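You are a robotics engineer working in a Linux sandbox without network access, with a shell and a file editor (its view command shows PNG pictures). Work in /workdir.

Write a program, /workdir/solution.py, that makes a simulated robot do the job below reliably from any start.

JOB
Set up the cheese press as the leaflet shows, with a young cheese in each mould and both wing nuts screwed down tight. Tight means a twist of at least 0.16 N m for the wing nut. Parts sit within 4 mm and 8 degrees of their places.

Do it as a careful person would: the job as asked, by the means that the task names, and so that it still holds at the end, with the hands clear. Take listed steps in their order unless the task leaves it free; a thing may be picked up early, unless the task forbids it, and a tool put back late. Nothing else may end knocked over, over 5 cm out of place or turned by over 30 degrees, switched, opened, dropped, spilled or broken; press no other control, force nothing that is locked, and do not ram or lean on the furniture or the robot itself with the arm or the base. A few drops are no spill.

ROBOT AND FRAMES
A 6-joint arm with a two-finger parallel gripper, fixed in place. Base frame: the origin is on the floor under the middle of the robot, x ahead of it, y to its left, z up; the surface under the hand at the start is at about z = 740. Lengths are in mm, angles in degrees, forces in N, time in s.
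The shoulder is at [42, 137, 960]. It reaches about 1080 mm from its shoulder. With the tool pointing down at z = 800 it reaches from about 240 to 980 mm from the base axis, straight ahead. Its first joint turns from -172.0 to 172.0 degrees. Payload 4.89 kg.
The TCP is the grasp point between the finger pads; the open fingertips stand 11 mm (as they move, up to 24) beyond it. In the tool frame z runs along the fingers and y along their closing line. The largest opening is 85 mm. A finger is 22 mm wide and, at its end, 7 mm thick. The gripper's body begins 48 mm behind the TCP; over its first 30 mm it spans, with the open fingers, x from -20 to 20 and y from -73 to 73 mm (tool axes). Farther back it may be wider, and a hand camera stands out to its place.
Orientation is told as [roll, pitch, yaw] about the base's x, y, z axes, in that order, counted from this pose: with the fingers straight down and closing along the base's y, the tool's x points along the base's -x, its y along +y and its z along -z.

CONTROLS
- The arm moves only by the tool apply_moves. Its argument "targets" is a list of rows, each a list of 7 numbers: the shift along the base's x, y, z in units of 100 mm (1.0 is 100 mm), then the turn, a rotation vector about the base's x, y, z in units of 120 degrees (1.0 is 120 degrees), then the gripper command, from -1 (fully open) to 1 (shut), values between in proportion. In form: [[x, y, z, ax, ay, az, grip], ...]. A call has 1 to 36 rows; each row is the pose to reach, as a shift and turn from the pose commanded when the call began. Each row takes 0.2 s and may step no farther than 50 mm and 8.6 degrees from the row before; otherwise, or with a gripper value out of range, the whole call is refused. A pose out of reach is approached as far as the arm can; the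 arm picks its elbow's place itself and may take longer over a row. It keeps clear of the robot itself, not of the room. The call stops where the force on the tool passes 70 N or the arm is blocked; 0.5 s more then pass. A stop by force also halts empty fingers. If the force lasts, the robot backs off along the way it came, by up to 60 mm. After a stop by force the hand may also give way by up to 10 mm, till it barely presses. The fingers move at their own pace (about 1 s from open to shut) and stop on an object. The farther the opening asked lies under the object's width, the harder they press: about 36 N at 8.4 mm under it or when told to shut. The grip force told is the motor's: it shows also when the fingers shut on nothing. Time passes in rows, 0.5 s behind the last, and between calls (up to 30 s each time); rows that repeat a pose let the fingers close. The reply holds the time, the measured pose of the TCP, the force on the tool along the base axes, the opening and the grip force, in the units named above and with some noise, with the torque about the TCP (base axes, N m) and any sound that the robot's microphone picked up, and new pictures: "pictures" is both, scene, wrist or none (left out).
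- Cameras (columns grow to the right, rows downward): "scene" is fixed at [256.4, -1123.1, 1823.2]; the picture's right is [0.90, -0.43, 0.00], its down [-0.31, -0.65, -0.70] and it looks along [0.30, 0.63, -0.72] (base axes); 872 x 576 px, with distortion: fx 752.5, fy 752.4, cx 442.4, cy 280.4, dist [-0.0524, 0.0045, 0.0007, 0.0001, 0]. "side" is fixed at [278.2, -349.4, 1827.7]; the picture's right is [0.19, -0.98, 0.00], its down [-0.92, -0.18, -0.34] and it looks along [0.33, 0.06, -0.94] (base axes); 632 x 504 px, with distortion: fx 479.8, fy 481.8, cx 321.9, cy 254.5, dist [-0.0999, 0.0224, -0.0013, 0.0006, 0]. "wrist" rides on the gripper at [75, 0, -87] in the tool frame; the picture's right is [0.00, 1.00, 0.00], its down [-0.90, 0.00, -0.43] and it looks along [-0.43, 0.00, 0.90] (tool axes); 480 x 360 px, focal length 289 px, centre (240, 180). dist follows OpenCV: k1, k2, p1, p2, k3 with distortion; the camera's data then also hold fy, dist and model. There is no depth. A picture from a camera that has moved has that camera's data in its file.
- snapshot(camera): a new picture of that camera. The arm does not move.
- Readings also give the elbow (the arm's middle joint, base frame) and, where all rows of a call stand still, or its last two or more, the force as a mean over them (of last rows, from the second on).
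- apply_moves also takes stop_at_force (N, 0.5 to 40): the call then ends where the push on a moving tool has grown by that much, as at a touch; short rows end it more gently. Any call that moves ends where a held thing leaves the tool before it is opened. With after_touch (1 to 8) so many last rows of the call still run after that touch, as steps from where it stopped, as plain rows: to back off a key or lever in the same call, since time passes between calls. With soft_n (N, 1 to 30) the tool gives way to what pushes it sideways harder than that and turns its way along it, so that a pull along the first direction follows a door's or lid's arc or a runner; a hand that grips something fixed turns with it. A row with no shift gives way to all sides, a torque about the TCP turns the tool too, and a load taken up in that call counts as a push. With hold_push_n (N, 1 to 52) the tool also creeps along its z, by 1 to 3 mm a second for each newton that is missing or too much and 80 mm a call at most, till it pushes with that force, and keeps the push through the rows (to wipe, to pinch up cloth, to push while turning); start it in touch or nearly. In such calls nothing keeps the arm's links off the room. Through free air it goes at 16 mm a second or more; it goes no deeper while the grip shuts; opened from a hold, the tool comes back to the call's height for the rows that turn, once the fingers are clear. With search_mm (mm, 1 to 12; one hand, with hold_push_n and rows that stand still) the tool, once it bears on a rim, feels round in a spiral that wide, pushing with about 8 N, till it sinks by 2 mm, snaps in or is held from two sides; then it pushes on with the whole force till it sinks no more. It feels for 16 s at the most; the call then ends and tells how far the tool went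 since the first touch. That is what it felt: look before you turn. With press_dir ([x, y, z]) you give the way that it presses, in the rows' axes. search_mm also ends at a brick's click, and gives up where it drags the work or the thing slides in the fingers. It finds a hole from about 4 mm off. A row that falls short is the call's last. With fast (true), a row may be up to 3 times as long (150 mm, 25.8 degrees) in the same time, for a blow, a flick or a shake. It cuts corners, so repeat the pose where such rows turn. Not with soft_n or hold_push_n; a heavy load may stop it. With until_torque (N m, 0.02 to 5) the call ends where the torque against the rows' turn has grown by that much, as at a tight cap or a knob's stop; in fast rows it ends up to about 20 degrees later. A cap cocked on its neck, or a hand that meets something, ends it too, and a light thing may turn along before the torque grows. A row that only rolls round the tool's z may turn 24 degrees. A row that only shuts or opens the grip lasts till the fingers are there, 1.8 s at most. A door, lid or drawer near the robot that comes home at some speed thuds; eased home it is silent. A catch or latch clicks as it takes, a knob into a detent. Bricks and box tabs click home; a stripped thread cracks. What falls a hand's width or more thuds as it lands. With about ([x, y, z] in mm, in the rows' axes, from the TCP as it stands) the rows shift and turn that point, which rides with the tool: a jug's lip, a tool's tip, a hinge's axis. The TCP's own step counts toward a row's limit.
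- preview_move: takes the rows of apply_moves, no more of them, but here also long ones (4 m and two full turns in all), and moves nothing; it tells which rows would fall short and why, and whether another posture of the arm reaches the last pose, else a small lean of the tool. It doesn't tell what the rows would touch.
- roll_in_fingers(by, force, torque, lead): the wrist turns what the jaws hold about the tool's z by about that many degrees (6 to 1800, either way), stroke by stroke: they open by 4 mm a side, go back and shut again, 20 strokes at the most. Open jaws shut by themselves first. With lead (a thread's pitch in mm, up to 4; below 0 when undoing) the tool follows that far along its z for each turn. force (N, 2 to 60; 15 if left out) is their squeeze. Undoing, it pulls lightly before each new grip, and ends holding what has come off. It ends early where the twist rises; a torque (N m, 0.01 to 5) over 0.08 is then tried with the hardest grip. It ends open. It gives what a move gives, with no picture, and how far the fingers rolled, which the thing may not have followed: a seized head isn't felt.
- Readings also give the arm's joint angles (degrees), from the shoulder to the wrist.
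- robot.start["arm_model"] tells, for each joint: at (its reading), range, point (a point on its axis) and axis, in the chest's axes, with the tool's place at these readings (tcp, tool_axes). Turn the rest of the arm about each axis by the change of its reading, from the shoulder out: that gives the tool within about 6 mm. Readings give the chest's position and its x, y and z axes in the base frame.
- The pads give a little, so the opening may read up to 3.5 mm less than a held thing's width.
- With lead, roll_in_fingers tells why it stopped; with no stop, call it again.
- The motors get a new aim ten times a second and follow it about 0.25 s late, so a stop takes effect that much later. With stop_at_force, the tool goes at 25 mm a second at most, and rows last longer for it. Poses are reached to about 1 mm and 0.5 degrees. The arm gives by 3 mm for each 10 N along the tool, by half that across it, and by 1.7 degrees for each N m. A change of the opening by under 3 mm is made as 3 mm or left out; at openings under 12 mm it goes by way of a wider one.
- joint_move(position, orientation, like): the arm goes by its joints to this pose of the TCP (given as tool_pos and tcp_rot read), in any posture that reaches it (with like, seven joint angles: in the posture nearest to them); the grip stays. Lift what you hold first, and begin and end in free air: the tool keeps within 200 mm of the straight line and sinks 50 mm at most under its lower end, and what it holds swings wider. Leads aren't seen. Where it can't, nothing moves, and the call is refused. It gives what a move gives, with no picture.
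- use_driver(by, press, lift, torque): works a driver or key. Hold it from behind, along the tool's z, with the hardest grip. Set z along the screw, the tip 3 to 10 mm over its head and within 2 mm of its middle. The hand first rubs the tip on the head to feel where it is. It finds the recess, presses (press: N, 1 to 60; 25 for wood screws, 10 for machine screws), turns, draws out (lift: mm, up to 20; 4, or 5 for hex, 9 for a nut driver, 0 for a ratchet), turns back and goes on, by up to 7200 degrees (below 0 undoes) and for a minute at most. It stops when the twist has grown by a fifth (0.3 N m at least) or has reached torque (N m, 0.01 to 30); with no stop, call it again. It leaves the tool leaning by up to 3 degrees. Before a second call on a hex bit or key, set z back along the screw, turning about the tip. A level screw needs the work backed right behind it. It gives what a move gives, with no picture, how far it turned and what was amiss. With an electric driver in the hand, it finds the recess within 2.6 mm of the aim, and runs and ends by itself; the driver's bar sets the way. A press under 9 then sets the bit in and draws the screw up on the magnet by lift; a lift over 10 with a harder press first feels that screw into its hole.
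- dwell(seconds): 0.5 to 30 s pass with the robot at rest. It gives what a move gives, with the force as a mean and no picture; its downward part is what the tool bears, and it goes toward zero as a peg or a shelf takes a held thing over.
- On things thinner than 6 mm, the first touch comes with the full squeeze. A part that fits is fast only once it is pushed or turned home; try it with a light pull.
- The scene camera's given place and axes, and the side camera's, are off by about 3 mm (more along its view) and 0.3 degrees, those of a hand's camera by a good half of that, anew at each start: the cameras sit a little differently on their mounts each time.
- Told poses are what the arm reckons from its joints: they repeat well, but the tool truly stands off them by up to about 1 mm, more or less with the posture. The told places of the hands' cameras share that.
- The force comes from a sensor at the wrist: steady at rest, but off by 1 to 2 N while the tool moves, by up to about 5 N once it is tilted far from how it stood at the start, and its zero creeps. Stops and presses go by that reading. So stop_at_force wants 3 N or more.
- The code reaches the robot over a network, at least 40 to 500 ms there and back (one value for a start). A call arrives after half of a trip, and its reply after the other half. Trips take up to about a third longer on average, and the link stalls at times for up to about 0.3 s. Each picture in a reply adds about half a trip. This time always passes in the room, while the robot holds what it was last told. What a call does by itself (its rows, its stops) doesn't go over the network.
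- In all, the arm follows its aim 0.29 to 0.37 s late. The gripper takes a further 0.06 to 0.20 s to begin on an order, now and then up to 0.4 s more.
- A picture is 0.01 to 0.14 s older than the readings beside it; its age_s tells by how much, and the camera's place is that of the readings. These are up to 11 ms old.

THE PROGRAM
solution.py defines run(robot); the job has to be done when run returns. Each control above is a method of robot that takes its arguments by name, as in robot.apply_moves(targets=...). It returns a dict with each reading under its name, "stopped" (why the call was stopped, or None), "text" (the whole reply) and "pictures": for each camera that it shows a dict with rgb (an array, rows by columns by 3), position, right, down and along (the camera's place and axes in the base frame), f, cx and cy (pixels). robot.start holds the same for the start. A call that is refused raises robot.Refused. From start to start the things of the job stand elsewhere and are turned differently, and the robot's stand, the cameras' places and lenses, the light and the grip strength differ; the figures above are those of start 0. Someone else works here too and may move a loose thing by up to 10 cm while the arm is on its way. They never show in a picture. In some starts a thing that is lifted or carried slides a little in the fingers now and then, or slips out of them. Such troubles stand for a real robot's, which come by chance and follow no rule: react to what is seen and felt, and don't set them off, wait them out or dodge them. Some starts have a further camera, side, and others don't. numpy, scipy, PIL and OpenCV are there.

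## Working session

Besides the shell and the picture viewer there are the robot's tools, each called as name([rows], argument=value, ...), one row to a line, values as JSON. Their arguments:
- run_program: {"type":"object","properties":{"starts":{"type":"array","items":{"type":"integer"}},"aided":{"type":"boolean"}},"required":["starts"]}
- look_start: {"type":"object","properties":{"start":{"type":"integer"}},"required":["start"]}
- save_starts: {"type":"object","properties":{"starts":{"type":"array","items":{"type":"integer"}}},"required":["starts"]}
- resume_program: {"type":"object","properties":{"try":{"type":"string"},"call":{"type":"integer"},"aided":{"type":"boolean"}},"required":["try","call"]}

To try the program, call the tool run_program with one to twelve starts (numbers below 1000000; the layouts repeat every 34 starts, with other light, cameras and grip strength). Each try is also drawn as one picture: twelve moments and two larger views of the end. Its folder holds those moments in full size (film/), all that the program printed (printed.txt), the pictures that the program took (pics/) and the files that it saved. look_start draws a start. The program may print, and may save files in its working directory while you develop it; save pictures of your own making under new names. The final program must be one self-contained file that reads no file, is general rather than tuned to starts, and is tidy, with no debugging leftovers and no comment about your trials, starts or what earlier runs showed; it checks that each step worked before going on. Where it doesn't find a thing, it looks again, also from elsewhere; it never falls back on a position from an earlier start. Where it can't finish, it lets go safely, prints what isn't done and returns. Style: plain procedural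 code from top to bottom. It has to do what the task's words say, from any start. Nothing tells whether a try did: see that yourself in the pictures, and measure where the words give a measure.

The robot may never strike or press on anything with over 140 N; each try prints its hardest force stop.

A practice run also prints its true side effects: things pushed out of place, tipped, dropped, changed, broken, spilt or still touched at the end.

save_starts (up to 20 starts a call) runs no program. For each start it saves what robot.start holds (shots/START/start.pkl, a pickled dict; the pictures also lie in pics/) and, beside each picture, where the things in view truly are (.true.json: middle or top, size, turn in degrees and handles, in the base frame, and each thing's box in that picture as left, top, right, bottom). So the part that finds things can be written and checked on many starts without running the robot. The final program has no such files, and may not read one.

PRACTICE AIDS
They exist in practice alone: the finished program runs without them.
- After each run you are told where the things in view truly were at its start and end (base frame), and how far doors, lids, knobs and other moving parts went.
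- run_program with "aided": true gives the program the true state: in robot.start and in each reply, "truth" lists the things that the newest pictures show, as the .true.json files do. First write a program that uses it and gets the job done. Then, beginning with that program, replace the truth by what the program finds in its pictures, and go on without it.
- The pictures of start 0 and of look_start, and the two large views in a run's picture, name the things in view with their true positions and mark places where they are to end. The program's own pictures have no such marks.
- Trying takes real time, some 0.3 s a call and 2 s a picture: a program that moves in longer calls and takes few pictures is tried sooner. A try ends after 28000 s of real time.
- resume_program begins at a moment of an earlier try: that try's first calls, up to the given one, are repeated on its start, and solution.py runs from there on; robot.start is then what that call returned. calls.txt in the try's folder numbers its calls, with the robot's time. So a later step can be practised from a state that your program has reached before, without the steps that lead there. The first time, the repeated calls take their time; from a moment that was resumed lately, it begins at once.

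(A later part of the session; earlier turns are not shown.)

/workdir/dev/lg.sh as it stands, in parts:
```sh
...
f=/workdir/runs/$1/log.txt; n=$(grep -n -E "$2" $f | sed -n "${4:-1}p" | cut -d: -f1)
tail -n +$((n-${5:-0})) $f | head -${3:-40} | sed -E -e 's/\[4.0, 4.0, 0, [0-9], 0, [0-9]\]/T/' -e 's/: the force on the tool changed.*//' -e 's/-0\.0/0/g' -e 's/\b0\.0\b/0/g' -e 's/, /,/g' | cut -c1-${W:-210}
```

```bash
cd /workdir && S='s/: the force on the tool changed.*//; s/-0\.0/0/g; s/, /,/g; s/\[4.0,4.0,0,[0-9],0,[0-9]\]/T/'; echo == 15; n=$(grep -n 'no free place' runs/027_start15/log.txt | head -1 | cut -d: -f1); sed -n "$((n-22)),$((n))p" runs/027_start15/log.txt | sed -E "$S" | cut -c1-170; echo == 32;  n=$(grep -n '!! take the wing nut was not' runs/027_start32/log.txt | head -1 | cut -d: -f1); sed -n "$((n-24)),$((n+60))p" runs/027_start32/log.txt | sed -E "$S" | grep -vE 'LOOK|fit wing nut v1 T s=0.[0-5]|w 8[45]' | cut -c1-170 | head -56
```

```text
== 15
    277 t569.1 n11 [679.3,185.5,988.5] [0.1,0.0,16.8] F [0.6,0.0,0.2] T 03 w 85.1 0.2 
    278 LOOK 91
    279 t572.6 n11 [688.5,228.6,988.0] [0.3,0.2,-43.2] F [0.8,-0.5,0.6] T 03 w 85.1 0.0 
    280 LOOK 92
  detect wing nut [([820.1,55.5,762.7],9,180)]
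put_in wing nut slate  cpu 34
take wing nut tilt-4 c2 cpu 34
    281 t576.8 n2 [688.5,228.5,988.1] [0.3,0.2,-43.1] F [0.8,-0.3,0.4] T 03 w 56.4 0.0 
    282 t580.5 n14 [820.1,54.8,828.8] [0.1,4.2,-80.7] F [0.7,0.0,0.7] T 02 w 56.4 0.1 
    283 LOOK 93
  fit wing nut v1 T s=0.83 moved [-0.4,0.7,0.0] [0,0,0.2] at [819.7,56.2,762.7] err [-0.3,-0.8,-0.6] tilt 180.0/180 dyaw 0.7
  fit wing nut v1 T s=0.83 moved [-0.4,0.7,0.0] [0,0.0,0.3] at [819.7,56.2,762.7] err [-0.3,-0.8,-0.6] tilt 180.0/180 dyaw 0.8
    284 t582.4 n3 [819.3,55.9,808.2] [-0.1,3.7,-80.2] F [1.0,0.5,0.6] T 0.01 w 56.4 0.1 
    285 t585.9 n13 stop_=5 [820.0,56.1,763.0] [0.0,3.7,-80.2] F [0.7,0.1,0.5] T 01 w 56.4 0.0 
  lower short -0.4
    286 LOOK 94
  fit wing nut v1 [1.5,1.5,0,0,0,8] s=0.73 moved [0.0,-0.3,0.0] [0.0,0,-0.4] at [819.7,55.9,762.7] err [-0.3,-1.1,-0.6] tilt 180.0/180 dyaw 0.2
    287 t588.6 n2 [820.0,56.1,763.3] [0.0,3.7,-80.2] F [0.8,0.2,0.4] T 01 w 43.6 23.7 
    288 LOOK 95
  fit wing nut v1 [1,0.5,0.1,6,0.3,1] s=0.69 moved [0.1,0.1,0.0] [0,-0.1,-0.1] at [820.1,56.0,762.7] err [0.1,-1.0,-0.6] tilt 179.9/180 dyaw 0.1
    289 t590.5 n3 [819.3,56.2,793.2] [-0.1,3.7,-80.2] F [1.1,-0.3,-0.3] T 02 w 43.6 24.0 
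put_down  cpu 34
!! put_down no free place for the wing nut
== 32
  detect wing nut [([652.9,462.8,749.5],153,90)]
put_in wing nut slate  cpu 61
take wing nut tilt20 c30 cpu 62
    628 t1344.6 n2 [577.0,448.1,991.2] [0.0,0.1,-22.2] F [0.5,0.3,-0.1] T 02 w 56.4 0.2 
    629 t1349.4 n19 [661.4,481.2,829.8] [-0.1,-19.9,-100.7] F [0.5,0.7,1.1] T 0.0 w 56.4 0.1 
  fit wing nut v1 T s=0.85 moved [0.0,0,0.0] [-0.2,-0.5,-0.6] at [652.8,462.8,749.5] err [0,0.9,0.5] tilt 90.0/90 dyaw -0.1
  fit wing nut v1 T s=0.84 moved [0.0,0,0.0] [-0.2,-0.5,-0.6] at [652.8,462.8,749.5] err [0,0.9,0.5] tilt 90.0/90 dyaw -0.1
  fit wing nut v1 T s=0.80 moved [0.2,-0.1,0.0] [6.5,13.1,1.8] at [653.3,462.5,749.4] err [0.1,0.9,0.4] tilt 89.8/90 dyaw 2.3
  fit wing nut v1 T s=0.60 moved [0.1,-0.2,0.0] [1.9,3.8,1.6] at [653.3,462.4,749.4] err [0.0,0.7,0.4] tilt 89.9/90 dyaw 2.1
  fit wing nut v1 T s=0.84 moved [0.0,0,0.0] [-1.5,-3.0,-0.7] at [652.8,462.8,749.5] err [0,0.9,0.5] tilt 90.0/90 dyaw -0.2
  fit wing nut v1 T s=0.84 moved [0.0,0,0.0] [-1.5,-2.9,-0.8] at [652.8,462.8,749.5] err [0,0.9,0.5] tilt 90.0/90 dyaw -0.3
    631 t1352.1 n3 [661.4,481.3,810.1] [-0.1,-19.9,-101.2] F [0.7,0.6,0.7] T 03 w 56.4 0.1 
    632 t1355.7 n13 stop_=5 [661.2,481.2,764.3] [0.0,-19.8,-101.2] F [0.3,0.6,0.8] T 0.0 w 56.4 0.0 
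  lower short -0.5
  fit wing nut v1 [1.5,1.5,0,4,0,8] s=0.86 moved [0.0,-0.7,0.0] [-0.2,-0.4,1.1] at [653.0,462.1,749.5] err [0,0.2,0.5] tilt 90.0/90 dyaw 1.0
    634 t1358.4 n2 [661.3,481.3,766.7] [0.1,-19.8,-101.2] F [0.7,0.9,1.5] T 04 w 17.6 23.4 stopped in row 1: the held thing left the tool; the commanded pose is now the m
!! take the wing nut was not gripped
!! put_in the wing nut was not gripped
recover cpu 62
    635 t1360.4 n2 [661.3,481.3,766.7] [0.1,-19.8,-101.2] F [0.5,0.7,0.7] T 03 w 56.8 0.1 
    636 t1362.5 n5 [661.4,481.5,831.4] [0.1,-19.8,-101.2] F [0.4,0.9,0.2] T 03 w 56.8 0.1 
    637 t1367.3 n19 [616.6,489.2,991.0] [0.2,-0.3,-21.7] F [0.3,0.3,-0.2] T 01 w 56.8 0.1 
  fit wing nut v3 T s=0.61 moved [-3.7,2.6,0.0] [-0.4,-0.8,17.2] at [652.6,463.7,749.5] err [3.3,-0.1,0.5] tilt 90.1/90 dyaw 17.1
put_in wing nut slate  cpu 63
take wing nut tilt30 c12 cpu 63
    644 t1380.1 n2 [664.9,429.0,990.9] [-0.1,-0.1,98.3] F [0.4,0.2,0.1] T 01 w 56.4 0.0 
    645 t1385.8 n23 [657.5,476.4,956.4] [-14.1,-21.3,-66.5] F [0.3,0.3,1.0] T 02 w 56.4 0.0 
    646 t1389.2 n12 [656.1,485.0,829.9] [0.0,-29.9,-99.0] F [0.5,0.2,1.1] T 04 w 56.4 0.0 
  fit wing nut v1 T s=0.84 moved [-2.9,1.3,0.0] [0.0,0.1,-15.7] at [646.7,465.8,749.5] err [0.4,1.1,0.5] tilt 90.1/90 dyaw 1.4
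  fit wing nut v1 T s=0.65 moved [-2.9,1.1,0.0] [1.7,10.6,-12.6] at [647.2,465.4,749.6] err [0.4,1.0,0.4] tilt 91.2/90 dyaw 4.3
  fit wing nut v1 T s=0.81 moved [-2.9,1.3,0] [-0.6,-4.1,-16.5] at [646.5,465.9,749.4] err [0.4,1.2,0.5] tilt 89.4/90 dyaw 0.9
    648 t1392.3 n5 [655.6,484.9,809.8] [0.2,-29.9,-114.7] F [0.3,0.5,0.7] T 0.01 w 56.4 0.0 
    649 t1395.5 n13 stop_=5 [655.8,485.2,777.2] [0.2,-29.9,-114.6] F [0.9,1.1,0.8] T 04 w 56.4 0.0 stopped in row 11
  lower short 12.3
!! take the fingers met something at the wing nut
!! put_in the fingers met something at the wing nut
recover cpu 63
    650 t1396.9 n2 [655.8,485.2,777.5] [0.2,-29.9,-114.6] F [0.9,0.5,1.0] T 06 w 56.4 0.0 
    651 t1398.9 n5 [655.6,485.2,842.5] [0.2,-29.9,-114.6] F [0.3,0.5,0.5] T 02 w 56.4 0.0 
    652 t1404.1 n21 [612.1,490.8,991.2] [-0.1,0.1,-21.6] F [0.5,0.3,0.2] T 04 w 56.4 0.0 
put_in wing nut slate  cpu 64
take wing nut tilt-36 c37 cpu 64
    659 t1417.2 n2 [661.1,430.6,991.0] [-0.3,0.0,98.7] F [0.0,0.5,-0.1] T 01 w 56.4 0.0 
    660 t1421.0 n14 [654.7,486.7,829.4] [0.0,36.0,81.2] F [0.0,-0.1,1.1] T 0.01 w 56.4 0.1 
  fit wing nut v1 T s=0.89 moved [-0.4,-0.3,0.0] [-0.3,-0.7,-0.9] at [646.1,465.6,749.5] err [0.0,0.8,0.5] tilt 90.1/90 dyaw 0.5
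  fit wing nut v1 T s=0.89 moved [-0.4,-0.3,0.0] [-0.3,-0.7,-0.9] at [646.1,465.6,749.5] err [0.0,0.8,0.5] tilt 90.1/90 dyaw 0.5
  fit wing nut v1 T s=0.89 moved [-0.3,-0.2,0.0] [-0.2,-0.5,-1.2] at [646.2,465.7,749.4] err [0.1,0.9,0.4] tilt 90.0/90 dyaw 0.2
  fit wing nut v1 T s=0.88 moved [-0.3,-0.2,0.0] [-0.3,-0.6,-1.2] at [646.2,465.7,749.4] err [0.1,0.9,0.4] tilt 90.0/90 dyaw 0.3
  fit wing nut v1 T s=0.87 moved [-0.4,-0.3,0.0] [-1.3,-2.8,-0.8] at [646.2,465.6,749.5] err [0.0,0.8,0.5] tilt 90.0/90 dyaw 0.6
  fit wing nut v1 T s=0.86 moved [-0.4,-0.3,0.0] [-1.3,-2.8,-0.8] at [646.2,465.6,749.5] err [0.0,0.8,0.5] tilt 90.0/90 dyaw 0.6
  fit wing nut v1 T s=0.78 moved [-0.6,-0.2,0.0] [1.9,4.1,-1.2] at [645.9,465.7,749.5] err [-0.2,1.0,0.5] tilt 90.0/90 dyaw 0.3
  fit wing nut v1 T s=0.77 moved [-0.7,-0.1,0.0] [1.9,4.2,-1.3] at [645.8,465.8,749.5] err [-0.3,1.0,0.5] tilt 90.1/90 dyaw 0.1
  fit wing nut v1 T s=0.62 moved [-0.5,-0.5,0.0] [0,0,1.1] at [647.1,466.9,753.6] err [-0.1,0.6,-1.6] tilt 123.0/90 dyaw 2.5
    662 t1423.7 n3 [654.3,485.6,810.0] [0.0,36.0,80.3] F [0.4,0.0,0.5] T 04 w 56.4 0.0 
    663 t1427.4 n13 stop_=5 [655.0,486.2,764.8] [0.0,36.0,80.3] F [0.6,0.0,1.4] T 05 w 56.4 0.0 
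```

```bash
cd /workdir; wc -l src/*.py; cat src/a_head.py src/b_models.py
```

```text
   83 src/a_head.py
  169 src/b_models.py
  278 src/c_vision.py
  132 src/d_arm.py
  165 src/e_grips.py
  124 src/f_moves.py
  141 src/g_stock.py
  166 src/h_handling.py
  194 src/i_press.py
   89 src/j_run.py
 1541 total
"""Sets up the cheese press: tray, moulds, cheeses, followers, bar, springs, wing nuts.

The hand camera finds the parts by colour and outline and fits their edges. Every move is
checked against what was seen, and every step is checked by force, grip width and picture.
Lengths are in mm, angles in degrees, forces in N and torques in N m.
"""
from itertools import product
from types import SimpleNamespace as Record

import cv2
import numpy as np
from scipy import ndimage
from scipy.optimize import least_squares
from scipy.spatial import ConvexHull
from scipy.spatial.transform import Rotation

X, Y, Z = np.eye(3)
TOOL_DOWN = np.diag([-1.0, 1.0, -1.0])
OPEN = 85.0

world = Record()


# ---------------------------------------------------------------- small geometry

def turn(axis, degrees):
    return Rotation.from_rotvec(np.multiply(axis, degrees), degrees=True).as_matrix()


def rotvec(R):
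    return Rotation.from_matrix(R).as_rotvec(degrees=True)


def length(v):
    return np.linalg.norm(v, axis=-1)


def unit(v):
    return v / np.maximum(length(v), 1e-9)[..., None]


def heading(v):
    return np.degrees(np.arctan2(v[1], v[0]))


def angle_between(a, b):
    return np.degrees(np.arccos(np.clip(unit(a) @ unit(b), -1, 1)))


def pose(p, R):
    return Record(p=np.array(p, float), R=R)


def shifted(a, shift):
    return pose(a.p + shift, a.R)


def compose(a, b):
    return pose(a.p + a.R @ b.p, a.R @ b.R)


def inverse(a):
    return pose(-a.R.T @ a.p, a.R.T)


def set_pose(thing, a):
    thing.p, thing.R = a.p.copy(), a.R


def hand_turn(yaw, tilt=0.0, lean=0.0):
    """The tool pointing down at this yaw; a positive tilt lowers the camera's side."""
    return turn(Z, yaw) @ turn(X, lean) @ turn(Y, -tilt) @ TOOL_DOWN


def tilt_of(R):
    return angle_between(R[:, 2], Z)


def stood_up(R):
    """These axes after the shortest turn that makes their z upright."""
    return turn(unit(np.cross(R[:, 2], Z)), tilt_of(R)) @ R


# ---------------------------------------------------------------- shapes of the things
# A thing is a set of convex solids. Its origin is the middle of its underside, z is up.

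def box(size, bottom=0.0, x=0.0, y=0.0):
    corners = np.array(list(product((-0.5, 0.5), (-0.5, 0.5), (0, 1))))
    return corners * size + [x, y, bottom]


def circle(radius, z, x=0.0):
    a = np.linspace(0, 2 * np.pi, int(np.clip(radius * 2, 24, 48)), endpoint=False)
    return np.c_[x + radius * np.cos(a), radius * np.sin(a), np.full(len(a), z)]


def lathe(profile, x=0.0):
    rim = circle(profile[0][0], 0) / profile[0][0]
    return np.vstack([rim * radius + [x, 0, z] for radius, z in profile])


def rounded(radius, bottom, top, fillet):
    """An upright cylinder with rounded edges."""
    arc = [(radius - fillet * (1 - np.sin(a)), fillet * (1 - np.cos(a))) for a in np.radians([0, 30, 60, 90])]
    return lathe([(r, bottom + z) for r, z in arc] + [(r, top - z) for r, z in arc])


def prism(outline, thickness):
    return np.array([(x, side * thickness / 2, z) for x, z in outline for side in (-1, 1)])


def make_solid(corners):
    """Corners, face planes, and the face planes with bevels added for telling distances."""
    faces = np.unique(ConvexHull(corners).equations.round(5), axis=0)
    bevels = unit(np.array([d for d in product((-1.0, 0, 1), repeat=3) if any(d)]))
    hull = np.vstack([faces, np.c_[bevels, -(corners @ bevels.T).max(0)]])
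    middle = (corners.min(0) + corners.max(0)) / 2
    return Record(corners=corners, faces=faces, hull=hull, middle=middle, size=np.ptp(corners, axis=0),
                  radius=length(corners - middle).max())


def edge_samples(corners, spacing):
    """Points along a solid's edges, each with its direction and its two faces' normals."""
    hull = ConvexHull(corners)
    normals, samples = hull.equations[:, :3], []
    for i, k in product(range(len(normals)), range(3)):
        j = hull.neighbors[i, k]
        if j > i and normals[i] @ normals[j] < 0.9999:
            a, b = corners[np.delete(hull.simplices[i], k)]
            count = max(1, round(length(b - a) / spacing))
            samples += [(a + (b - a) * (n + 0.5) / count, unit(b - a), normals[i], normals[j])
                        for n in range(count)]
    return samples


UPRIGHT, ON_SIDE, ON_HEAD = turn(X, 0), turn(X, 90), turn(X, 180)


def make_shape(name, solids, spacing, colour, rests=(UPRIGHT,), yaws=(0,), rims=(), crisp=1.0):
    """colour: limits of its tone; rests: the ways it can lie, the usual one first; yaws: the
    turns in which to look for it upright; rims: (radius, z, x, facing) of its holes; crisp:
    the share of its edges that are really there."""
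    samples = [s for corners in solids for s in edge_samples(corners, spacing)]
    for radius, z, x, facing in rims:
        samples += [(p, unit(np.cross(Z, p - x * X)), facing * Z, 0 * Z)
                    for p in circle(radius, z, x)]
    corners = np.vstack(solids)
    low, high = corners.min(0), corners.max(0)
    return Record(name=name, solids=[make_solid(c) for c in solids], edges=np.array(samples),
                  corners=corners, size=high - low, middle=(low + high) / 2, crisp=crisp,
                  colour=np.array(colour), rests=rests, yaws=yaws, round=len(yaws) == 1)


ROD_X, ROD_TOP, SEAT_X = 116.0, 188.0, 45.0
WING = [(9.5, 3.5), (13.1, 3.6), (21.5, 14), (21.1, 21.8), (14.1, 22.7), (7.7, 13)]
SIDES = (-1, 1)
HALF_TURN = range(0, 180, 15)
WOOD = ((-1.0, 0.27), (-0.04, 0.055), (-0.028, 0.028))
GREY = ((-0.9, 1.0), (-0.21, -0.02), (-0.06, 0.04))

SLATE = make_shape(
    "slate",
    [box((280, 124, 26))]
    + [box((24.7, 6.7, 6.5), 26, a * 62.6, b * 49.6) for a in SIDES for b in SIDES]
    + [box((6.7, 39.5, 6.5), 26, a * 97.7) for a in SIDES]
    + [lathe([(9, 26), (9, 29.4)], a * ROD_X) for a in SIDES]
    + [lathe([(4, 29.4), (4, 186), (3.1, ROD_TOP)], a * ROD_X) for a in SIDES],
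    5, ((-1.4, 0.0), (-0.34, -0.13), (-0.08, 0.02)), yaws=HALF_TURN)
LEAFLET = make_shape(
    "leaflet", [prism([(-96.5, 0), (96.5, 0), (49.5, 265)], 420)],
    12, ((0.15, 1.0), (-0.2, 0.03), (-0.06, 0.04)), yaws=range(-45, 46, 15))
TRAY = make_shape(
    "tray",
    [box((180, 84, 4))]
    + [box((186, 3, 19.4), 0, 0, a * 43.5) for a in SIDES]
    + [box((3, 84, 19.4), 0, a * 91.5) for a in SIDES]
    + [lathe([(35, 4), (35, 10.4)], a * SEAT_X) for a in SIDES],
    5, GREY, yaws=HALF_TURN,
    rims=[(31, 4.2, a * SEAT_X, 1) for a in SIDES])
BAR = make_shape(
    "bar", [box((276, 36, 16))],
    6, ((-1.6, 0.3), (0.17, 0.6), (-0.03, 0.2)), yaws=HALF_TURN,
    rims=[(5.1, 8 + b * 8, a * ROD_X, b) for a in SIDES for b in SIDES])
MOULD = make_shape(
    "mould", [lathe([(30.2, 0), (30.2, 70)])],
    4, GREY, (UPRIGHT, ON_SIDE), rims=[(28.3, 70, 0, 1)])
CHEESE = make_shape(
    "cheese", [rounded(25.9, 0, 40, 3.5)],
    4, ((-0.3, 1.0), (-0.12, 0.2), (-0.13, 0.04)), (UPRIGHT, ON_SIDE))
FOLLOWER = make_shape(
    "follower", [rounded(26, 0, 12, 1.2), rounded(14, 6, 56, 0.8)],
    4, ((-0.7, 0.8), (0.04, 0.3), (-0.08, 0.02)), (UPRIGHT, turn(X, 105.3), ON_HEAD))
SPRING = make_shape(
    "spring", [lathe([(10, 0), (10, 32)])],
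    3, GREY, (UPRIGHT, ON_SIDE), rims=[(4.8, 32, 0, 1), (4.8, 0, 0, -1)], crisp=0.85)
NUT = make_shape(
    "wing nut",
    [lathe([(9.7, 0), (8, 12.2)])] + [prism(WING, 3.7) * [a, 1, 1] for a in SIDES],
    2, ((-1.4, 0.8), (0.17, 1.1), (-0.35, -0.06)),
    (ON_SIDE, ON_SIDE @ turn(Z, 22), ON_SIDE @ turn(Z, -22), turn(X, 123), UPRIGHT, ON_HEAD), HALF_TURN,
    [(4.2, 12.2, 0, 1), (4.2, 0, 0, -1)])
SHAPES = [SLATE, LEAFLET, TRAY, BAR, MOULD, FOLLOWER, CHEESE, SPRING, NUT]


def fingertip(width):
    """How far the fingertips stand beyond the TCP at this opening."""
    return np.interp(width, [0, 19, 36, 44, 55, 70.6, 85.3], [24.3, 24.6, 23.2, 22.2, 20.5, 16.6, 11.3])


def finger_corners(width):
    """The fingers and their links as convex solids in the tool frame, a little too large."""
    y, z = width / 2, fingertip(width)
    finger = [(y - 1, z + 1), (y + 8, z + 1), (y + 12, z - 10), (y + 15, z - 45), (y - 1, z - 45)]
    link = [(y - 1, z - 42), (y + 31, z - 42), (y + 35, z - 52), (73, -80), (4, -80)]
    return [prism(outline, thickness)[:, [1, 0, 2]] * [1, side, 1]
            for outline, thickness in ((finger, 24), (link, 34)) for side in SIDES]


def make_part(shape, spot, R):
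    """A thing at rest on the table with its middle over the spot."""
    p = np.array([spot[0], spot[1], 0.0]) - R @ shape.middle
    p[2] = world.table - (shape.corners @ R[2]).min()
    return Record(shape=shape, p=p, R=R, known=True, placed=False)


def middle(part):
    return part.p + part.R @ part.shape.middle


def upright(part):
    return part.R[2, 2] > 0.95


def lying(part):
    return abs(part.R[2, 2]) < 0.9


def bearing(part):
    """Which way the part points: with its axis if it lies, else with its length."""
    return heading(part.R[:, 2 if lying(part) else 0])


def roll_of(part):
    """How far a nut has rolled toward one wing."""
    return abs(90 - angle_between(part.R[:, 0], Z)) if part.shape is NUT else 0


def others(part=None):
    """The things whose places are known, but for this one."""
    return [other for other in world.parts if other.known and other is not part]
```

```bash
cd /workdir; cat src/c_vision.py
```

```text
# ---------------------------------------------------------------- seeing

def make_view(picture, tool, width):
    """A picture from the hand camera with the tool's pose, and masks of what the fingers
    (past_fingers) and the held thing (clear) leave in sight."""
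    rgb = np.asarray(picture["rgb"], np.float32)
    view = Record(rgb=rgb, tool=tool, f=picture["f"], tone=None,
                  centre=np.array([picture["cx"], picture["cy"]]) - 0.5)
    view.past_fingers = 1 - paint(view, [tool.p + c @ tool.R.T for c in finger_corners(width)])
    load = paint(view, solid_corners([world.held] if world.held else []))
    view.clear = view.past_fingers * (1 - cv2.dilate(load, np.ones((5, 5))))
    return view


def camera(view):
    return compose(view.tool, world.mount)


def project(view, points, eye=None):
    eye = eye or camera(view)
    local = (points - eye.p) @ eye.R
    return view.centre + view.f * local[..., :2] / np.maximum(local[..., 2:], 1.0)


def sample(image, uv, how=cv2.INTER_LINEAR):
    uv = np.clip(uv, -1e4, 1e4).astype(np.float32)
    return cv2.remap(image, uv[..., 0], uv[..., 1], how)


def fill(size, point_sets):
    """A mask of the convex hulls of some sets of pixel places."""
    mask = np.zeros(size, np.uint8)
    for points in point_sets:
        outline = cv2.convexHull(np.round(np.clip(points, -2e4, 2e4) * 8).astype(np.int32))
        cv2.fillConvexPoly(mask, outline, 1, shift=3)
    return mask.astype(np.float32)


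def paint(view, corner_sets):
    return fill(view.rgb.shape[:2], [project(view, corners) for corners in corner_sets])


def solid_corners(parts):
    return [part.p + solid.corners @ part.R.T for part in parts for solid in part.shape.solids]


def within(tones, limits):
    """1 where a tone lies within the limits, 0 where it does not, with soft borders."""
    low, high = np.transpose(limits)
    depth = np.minimum(tones - low, high - tones) / [0.15, 0.025, 0.015]
    return np.clip(depth.min(2) + 0.5, 0, 1).astype(np.float32)


def tone(view):
    """Brightness, yellowness and redness of each pixel, as logarithms relative to the table
    round about it. Sheen and shade count as table where no sharp edge sets them off."""
    if view.tone is None:
        red, green, blue = np.log(cv2.GaussianBlur(view.rgb, (0, 0), 0.8) + 12).transpose(2, 0, 1)
        raw = np.dstack([green, green - blue, red - green + 0.55 * (blue - green)])
        pixels = raw[view.clear > 0][::11]
        view.wood = np.median(pixels, axis=0) if world.wood is None else world.wood
        for spread in (0.08, 0.05, 0.03, 0.03):
            near = length((pixels - view.wood) / [10, 1, 1]) < spread
            if near.sum() > 300:
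                view.wood = np.median(pixels[near], axis=0)
        raw -= view.wood
        soft = cv2.GaussianBlur(raw * np.float32([1, 2, 2]), (0, 0), 1)
        slope = length(np.dstack(np.gradient(soft, axis=(0, 1))))
        steep = slope > np.clip(3.5 * np.median(slope[view.clear > 0]), 0.03, 0.06)
        patches, count = ndimage.label(~ndimage.binary_dilation(steep) & (view.clear > 0))
        woody = ndimage.mean(within(raw, WOOD), patches, np.arange(count + 1)) > 0.6
        weight = (woody[patches] & (patches > 0))[2::4, 2::4, None].astype(np.float32)
        total = cv2.GaussianBlur(np.dstack([raw[2::4, 2::4] * weight, weight]), (0, 0), 5)
        view.tone = raw - cv2.resize(total[..., :3] / (total[..., 3:] + 0.02), raw.shape[1::-1])
        view.tone[..., 1] += np.interp(view.tone[..., 0], [-0.7, -0.1, 0.15, 0.5], [-0.035, -0.012, 0.01, 0.08])
    return view.tone


def table_colour(views):
    for view in views:
        tone(view)
        view.tone = None
    return np.median([view.wood for view in views], axis=0)


def level_grid(centre, cells, cell):
    """Points of a square, level grid; rows run along x and columns along y."""
    steps = np.arange(-cells, cells + 1) * cell
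    return centre + steps[:, None, None] * X + steps[None, :, None] * Y


def hidden(points, eye, parts):
    """Which points lie behind some solid as seen from the eye."""
    blocked = np.zeros(len(points), bool)
    for part in parts:
        local, origin = (points - part.p) @ part.R, (eye - part.p) @ part.R
        rays = origin - local
        for solid in part.shape.solids:
            near = length(np.cross(solid.middle - local, unit(rays))) < solid.radius
            if near.any():
                height = local[near] @ solid.faces[:, :3].T + solid.faces[:, 3] + 0.3
                rate = rays[near] @ solid.faces[:, :3].T
                crossing = -height / np.where(abs(rate) < 1e-9, 1e-9, rate)
                enter = np.where(rate < 0, crossing, 0).max(1, initial=0)
                leave = np.where(rate >= 0, crossing, 1).min(1, initial=1)
                blocked[near] |= enter < leave
    return blocked


def visible_edges(part, view):
    """Edge points that should show: in the part's frame, as pixels, and their normals there."""
    eye = camera(view)
    points, along, face_a, face_b = part.shape.edges.transpose(1, 0, 2)
    rays = (eye.p - part.p) @ part.R - points
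    front_a, front_b = (rays * face_a).sum(1) > 0, (rays * face_b).sum(1) > 0
    sharp = (face_a * face_b).sum(1) < 0.7
    shown = (front_a != front_b) | (sharp & front_a)
    points, along = points[shown], along[shown]
    placed = part.p + points @ part.R.T
    uv = project(view, placed, eye)
    normals = unit(project(view, placed + 0.1 * along @ part.R.T, eye) - uv)[:, ::-1] * [1, -1]
    mask = view.past_fingers if part is world.held else view.clear
    keep = sample(mask, uv[:, None] + normals[:, None] * [[-2], [2]]).min(1) > 0.99
    keep[keep] = ~hidden(placed[keep], eye.p, others(part) + [part])
    return points[keep], uv[keep], normals[keep]


def nearest_edges(view, uv, normals, reach):
    """For each point, the offset along its normal to a strong edge near it, and if there is one."""
    steps = np.arange(-reach - 1, reach + 1.01, 0.5)
    line = uv[:, None] + steps[:, None] * normals[:, None]
    sideways = normals[:, None, ::-1] * [1, -1]
    profile = sum(sample(view.rgb, line + k * sideways, cv2.INTER_CUBIC) for k in (-1, 0, 1)) / 3
    slope = length(profile[:, 2:] - profile[:, :-2])
    before, peak, after = slope[:, :-2], slope[:, 1:-1], slope[:, 2:]
    score = peak * (peak >= before) * (peak >= after) * np.exp(-0.7 * (steps[2:-2] / reach) ** 2)
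    best = np.arange(len(uv)), score.argmax(1)
    bend = np.minimum(before[best] - 2 * peak[best] + after[best], -1e-6)
    offset = steps[2:-2][best[1]] + np.clip(0.25 * (before[best] - after[best]) / bend, -0.25, 0.25)
    return offset, score[best] > 12


def edge_matches(part, views, reach):
    matches = []
    for view in views:
        points, uv, normals = visible_edges(part, view)
        if len(points):
            offset, found = nearest_edges(view, uv, normals, reach)
            matches.append(Record(view=view, points=points, normals=normals, offset=offset,
                                  found=found, target=uv + normals * offset[:, None]))
    return matches


def support(part, views, unseen=0.0):
    """The share of the part's edges that the pictures bear out; unseen if they hardly show it."""
    hits = [m.found & (abs(m.offset) < np.clip(170 / length(middle(part) - camera(m.view).p), 1.1, 1.7))
            for m in edge_matches(part, views, 2)]
    return (sum(h.sum() for h in hits) / part.shape.crisp + 10 * unseen) / (sum(map(len, hits)) + 10)


NARROW, WIDE = (3, 2, 1.5), (12, 8, 5, 3, 2, 1.5)


def fit(part, views, leeway, axes=np.eye(3), reaches=(5, 3, 2, 1.5), mount_leeway=(0,) * 6):
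    """Moves the part onto its edges in the pictures and returns their support. leeway is the
    doubt about its shift along and turn about the axes; mount_leeway that about the camera."""
    leeway = np.array([*leeway, *mount_leeway], float)
    free = leeway > 0
    first, pivot, mount = pose(part.p, part.R), middle(part), world.mount

    def apply(values):
        change = np.zeros(12)
        change[free] = values * leeway[free]
        spin = turn(axes @ change[3:6], 1)
        part.p, part.R = pivot + axes @ change[:3] + spin @ (first.p - pivot), spin @ first.R
        world.mount = compose(mount, pose(change[6:9], turn(change[9:], 1)))

    def misfit(values, matches, scale):
        apply(values)
        gaps = [((project(m.view, part.p + m.points @ part.R.T) - m.target) * m.normals).sum(1)[m.found]
                for m in matches]
        return np.concatenate([np.sign(g) * scale * np.sqrt(np.log1p((g / scale) ** 2)) for g in gaps] + [1.5 * values])

    values = np.zeros(free.sum())
    for reach in reaches:
        matches = edge_matches(part, views, reach)
        values = least_squares(misfit, values, args=(matches, reach / 3), xtol=1e-4, ftol=1e-4, max_nfev=12).x
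        apply(values)
    return support(part, views)


def fit_on_table(part, views, doubt=4.0, reaches=(5, 3, 2, 1.5)):
    """Fits a part that rests as it did: it may slide and turn, and a nut may roll on its hub."""
    spin = 8 if lying(part) or not part.shape.round else 0
    roll = 4 if part.shape is NUT and abs(part.R[2, 2]) < 0.1 else 0
    return fit(part, views, (doubt, doubt, 0, roll, 0, spin), turn(Z, bearing(part)), reaches)


def fit_best(part, views, guesses, schedules):
    """Fits the part from each of some poses, keeps the best and returns its support."""
    fits = []
    for guess, reaches in product(guesses, schedules):
        set_pose(part, guess)
        fits.append((fit_on_table(part, views, reaches=reaches), pose(part.p, part.R)))
    seen, best = max(fits, key=lambda f: f[0])
    set_pose(part, best)
    return seen


def fit_roughly_known(part, views, doubt):
    """The leaflet is tried from several poses, as its printed frame is easily taken for its edge."""
    if part.shape is not LEAFLET:
        return fit_on_table(part, views, doubt, (int(doubt), 4, 3, 2, 1.5))
    guesses = [compose(part, pose(k * X, turn(Z, yaw))) for k in (-9, -3, 3) for yaw in (-3, 0, 3)]
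    return fit_best(part, views, guesses, [(4, 2, 1.5)])


def outline_match(shape, spot, rest, layers):
    """The rest pose near a spot whose outline best parts the shape's colour from the table."""
    cell = max(1.5, length(shape.size) / 70)
    inner, slack = int(0.62 * length(shape.size) / cell) + 6, int(6 + 0.2 * length(shape.size) / cell)
    grid = level_grid(spot, inner + slack, cell)
    warped = [(camera(view).p, cv2.split(sample(maps, project(view, grid)))) for view, maps in layers]
    warped.sort(key=lambda w: -w[1][2][2 * slack:-2 * slack, 2 * slack:-2 * slack].mean() / length(w[0] - spot))

    def rate(yaw):
        part = make_part(shape, spot, turn(Z, yaw) @ rest)
        sums = np.zeros((4, 2 * slack + 1, 2 * slack + 1))
        for eye, (own, wood, shown) in warped[:4]:
            flat = [eye + (c - eye) * (spot[2] - eye[2]) / (c[:, 2:] - eye[2]) for c in solid_corners([part])]
            inside = fill((2 * inner + 1,) * 2, [(f - spot)[:, 1::-1] / cell + inner for f in flat])
            around = cv2.dilate(inside, np.ones((9, 9))) - inside
            for total, image, mask in zip(sums, (own - wood, shown) * 2, (inside, inside, around, around)):
                total += cv2.matchTemplate(image, mask, cv2.TM_CCORR) / max(mask.sum(), 1)
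        score = (sums[0] / (sums[1] + 0.15) - sums[2] / (sums[3] + 0.15)) / 2
        part.p[:2] += (np.array(np.unravel_index(score.argmax(), score.shape)) - slack) * cell
        return Record(score=score.max(), part=part, yaw=yaw)

    yaws = np.arange(0, 360, 15) if abs(rest[2, 2]) < 0.9 else shape.yaws
    best = max(map(rate, yaws), key=lambda r: r.score)
    for step in (7, 3.5, 1.5) if len(yaws) > 1 else ():
        best = max([best, rate(best.yaw - step), rate(best.yaw + step)], key=lambda r: r.score)
    best.settled = abs(middle(best.part) - spot)[:2].max() < 0.5 * slack * cell
    return best


def detect(shape, views, centre, radius, rests, count=1):
    """Up to count things of this shape on the table, among what known things do not explain."""
    layers = []
    for view in views:
        unexplained = view.clear * (1 - cv2.dilate(paint(view, solid_corners(others())), np.ones((3, 3))))
        wood = within(tone(view), WOOD)
        maps = np.dstack([within(tone(view), shape.colour) * (1 - wood), wood, np.ones_like(wood)])
        layers.append((view, maps * unexplained[..., None]))
    level = world.table + min(shape.size[2] / 2, 25)
    grid = level_grid(np.array([*centre[:2], level]), int(radius / 4), 4)
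    total = sum(sample(maps, project(view, grid)) for view, maps in layers)
    own, wood = (total[..., k] / (total[..., 2] + 0.3) for k in (0, 1))
    blur = np.sqrt(shape.size[0] * shape.size[1]) / 14
    heat = (ndimage.gaussian_filter(own, blur) - ndimage.gaussian_filter(own, 3 * blur)) \
        * np.minimum(1, 2 * ndimage.gaussian_filter(wood, 3 * blur))
    peaks = np.argwhere((heat == ndimage.maximum_filter(heat, int(4 * blur) + 3)) & (heat > 0.03))
    rated = []
    for peak, rest in product(sorted(map(tuple, peaks), key=lambda peak: -heat[peak])[:count + 4], rests):
        match = outline_match(shape, grid[peak], rest, layers)
        for _ in range(2):
            if match.score > 0.2 and not match.settled:
                match = outline_match(shape, np.array([*middle(match.part)[:2], level]), rest, layers)
        if match.score > (0.3 if shape is LEAFLET else 0.43):
            match.edges = fit_roughly_known(match.part, views, 4 + blur / 2)
            rated.append(match)
    found = []
    for match in sorted(rated, key=lambda r: -r.score * r.edges ** 2):
        if match.edges > 0.55 and all(length(middle(match.part) - middle(f)) > shape.size[1] for f in found):
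            found.append(match.part)
    return found[:count]
```

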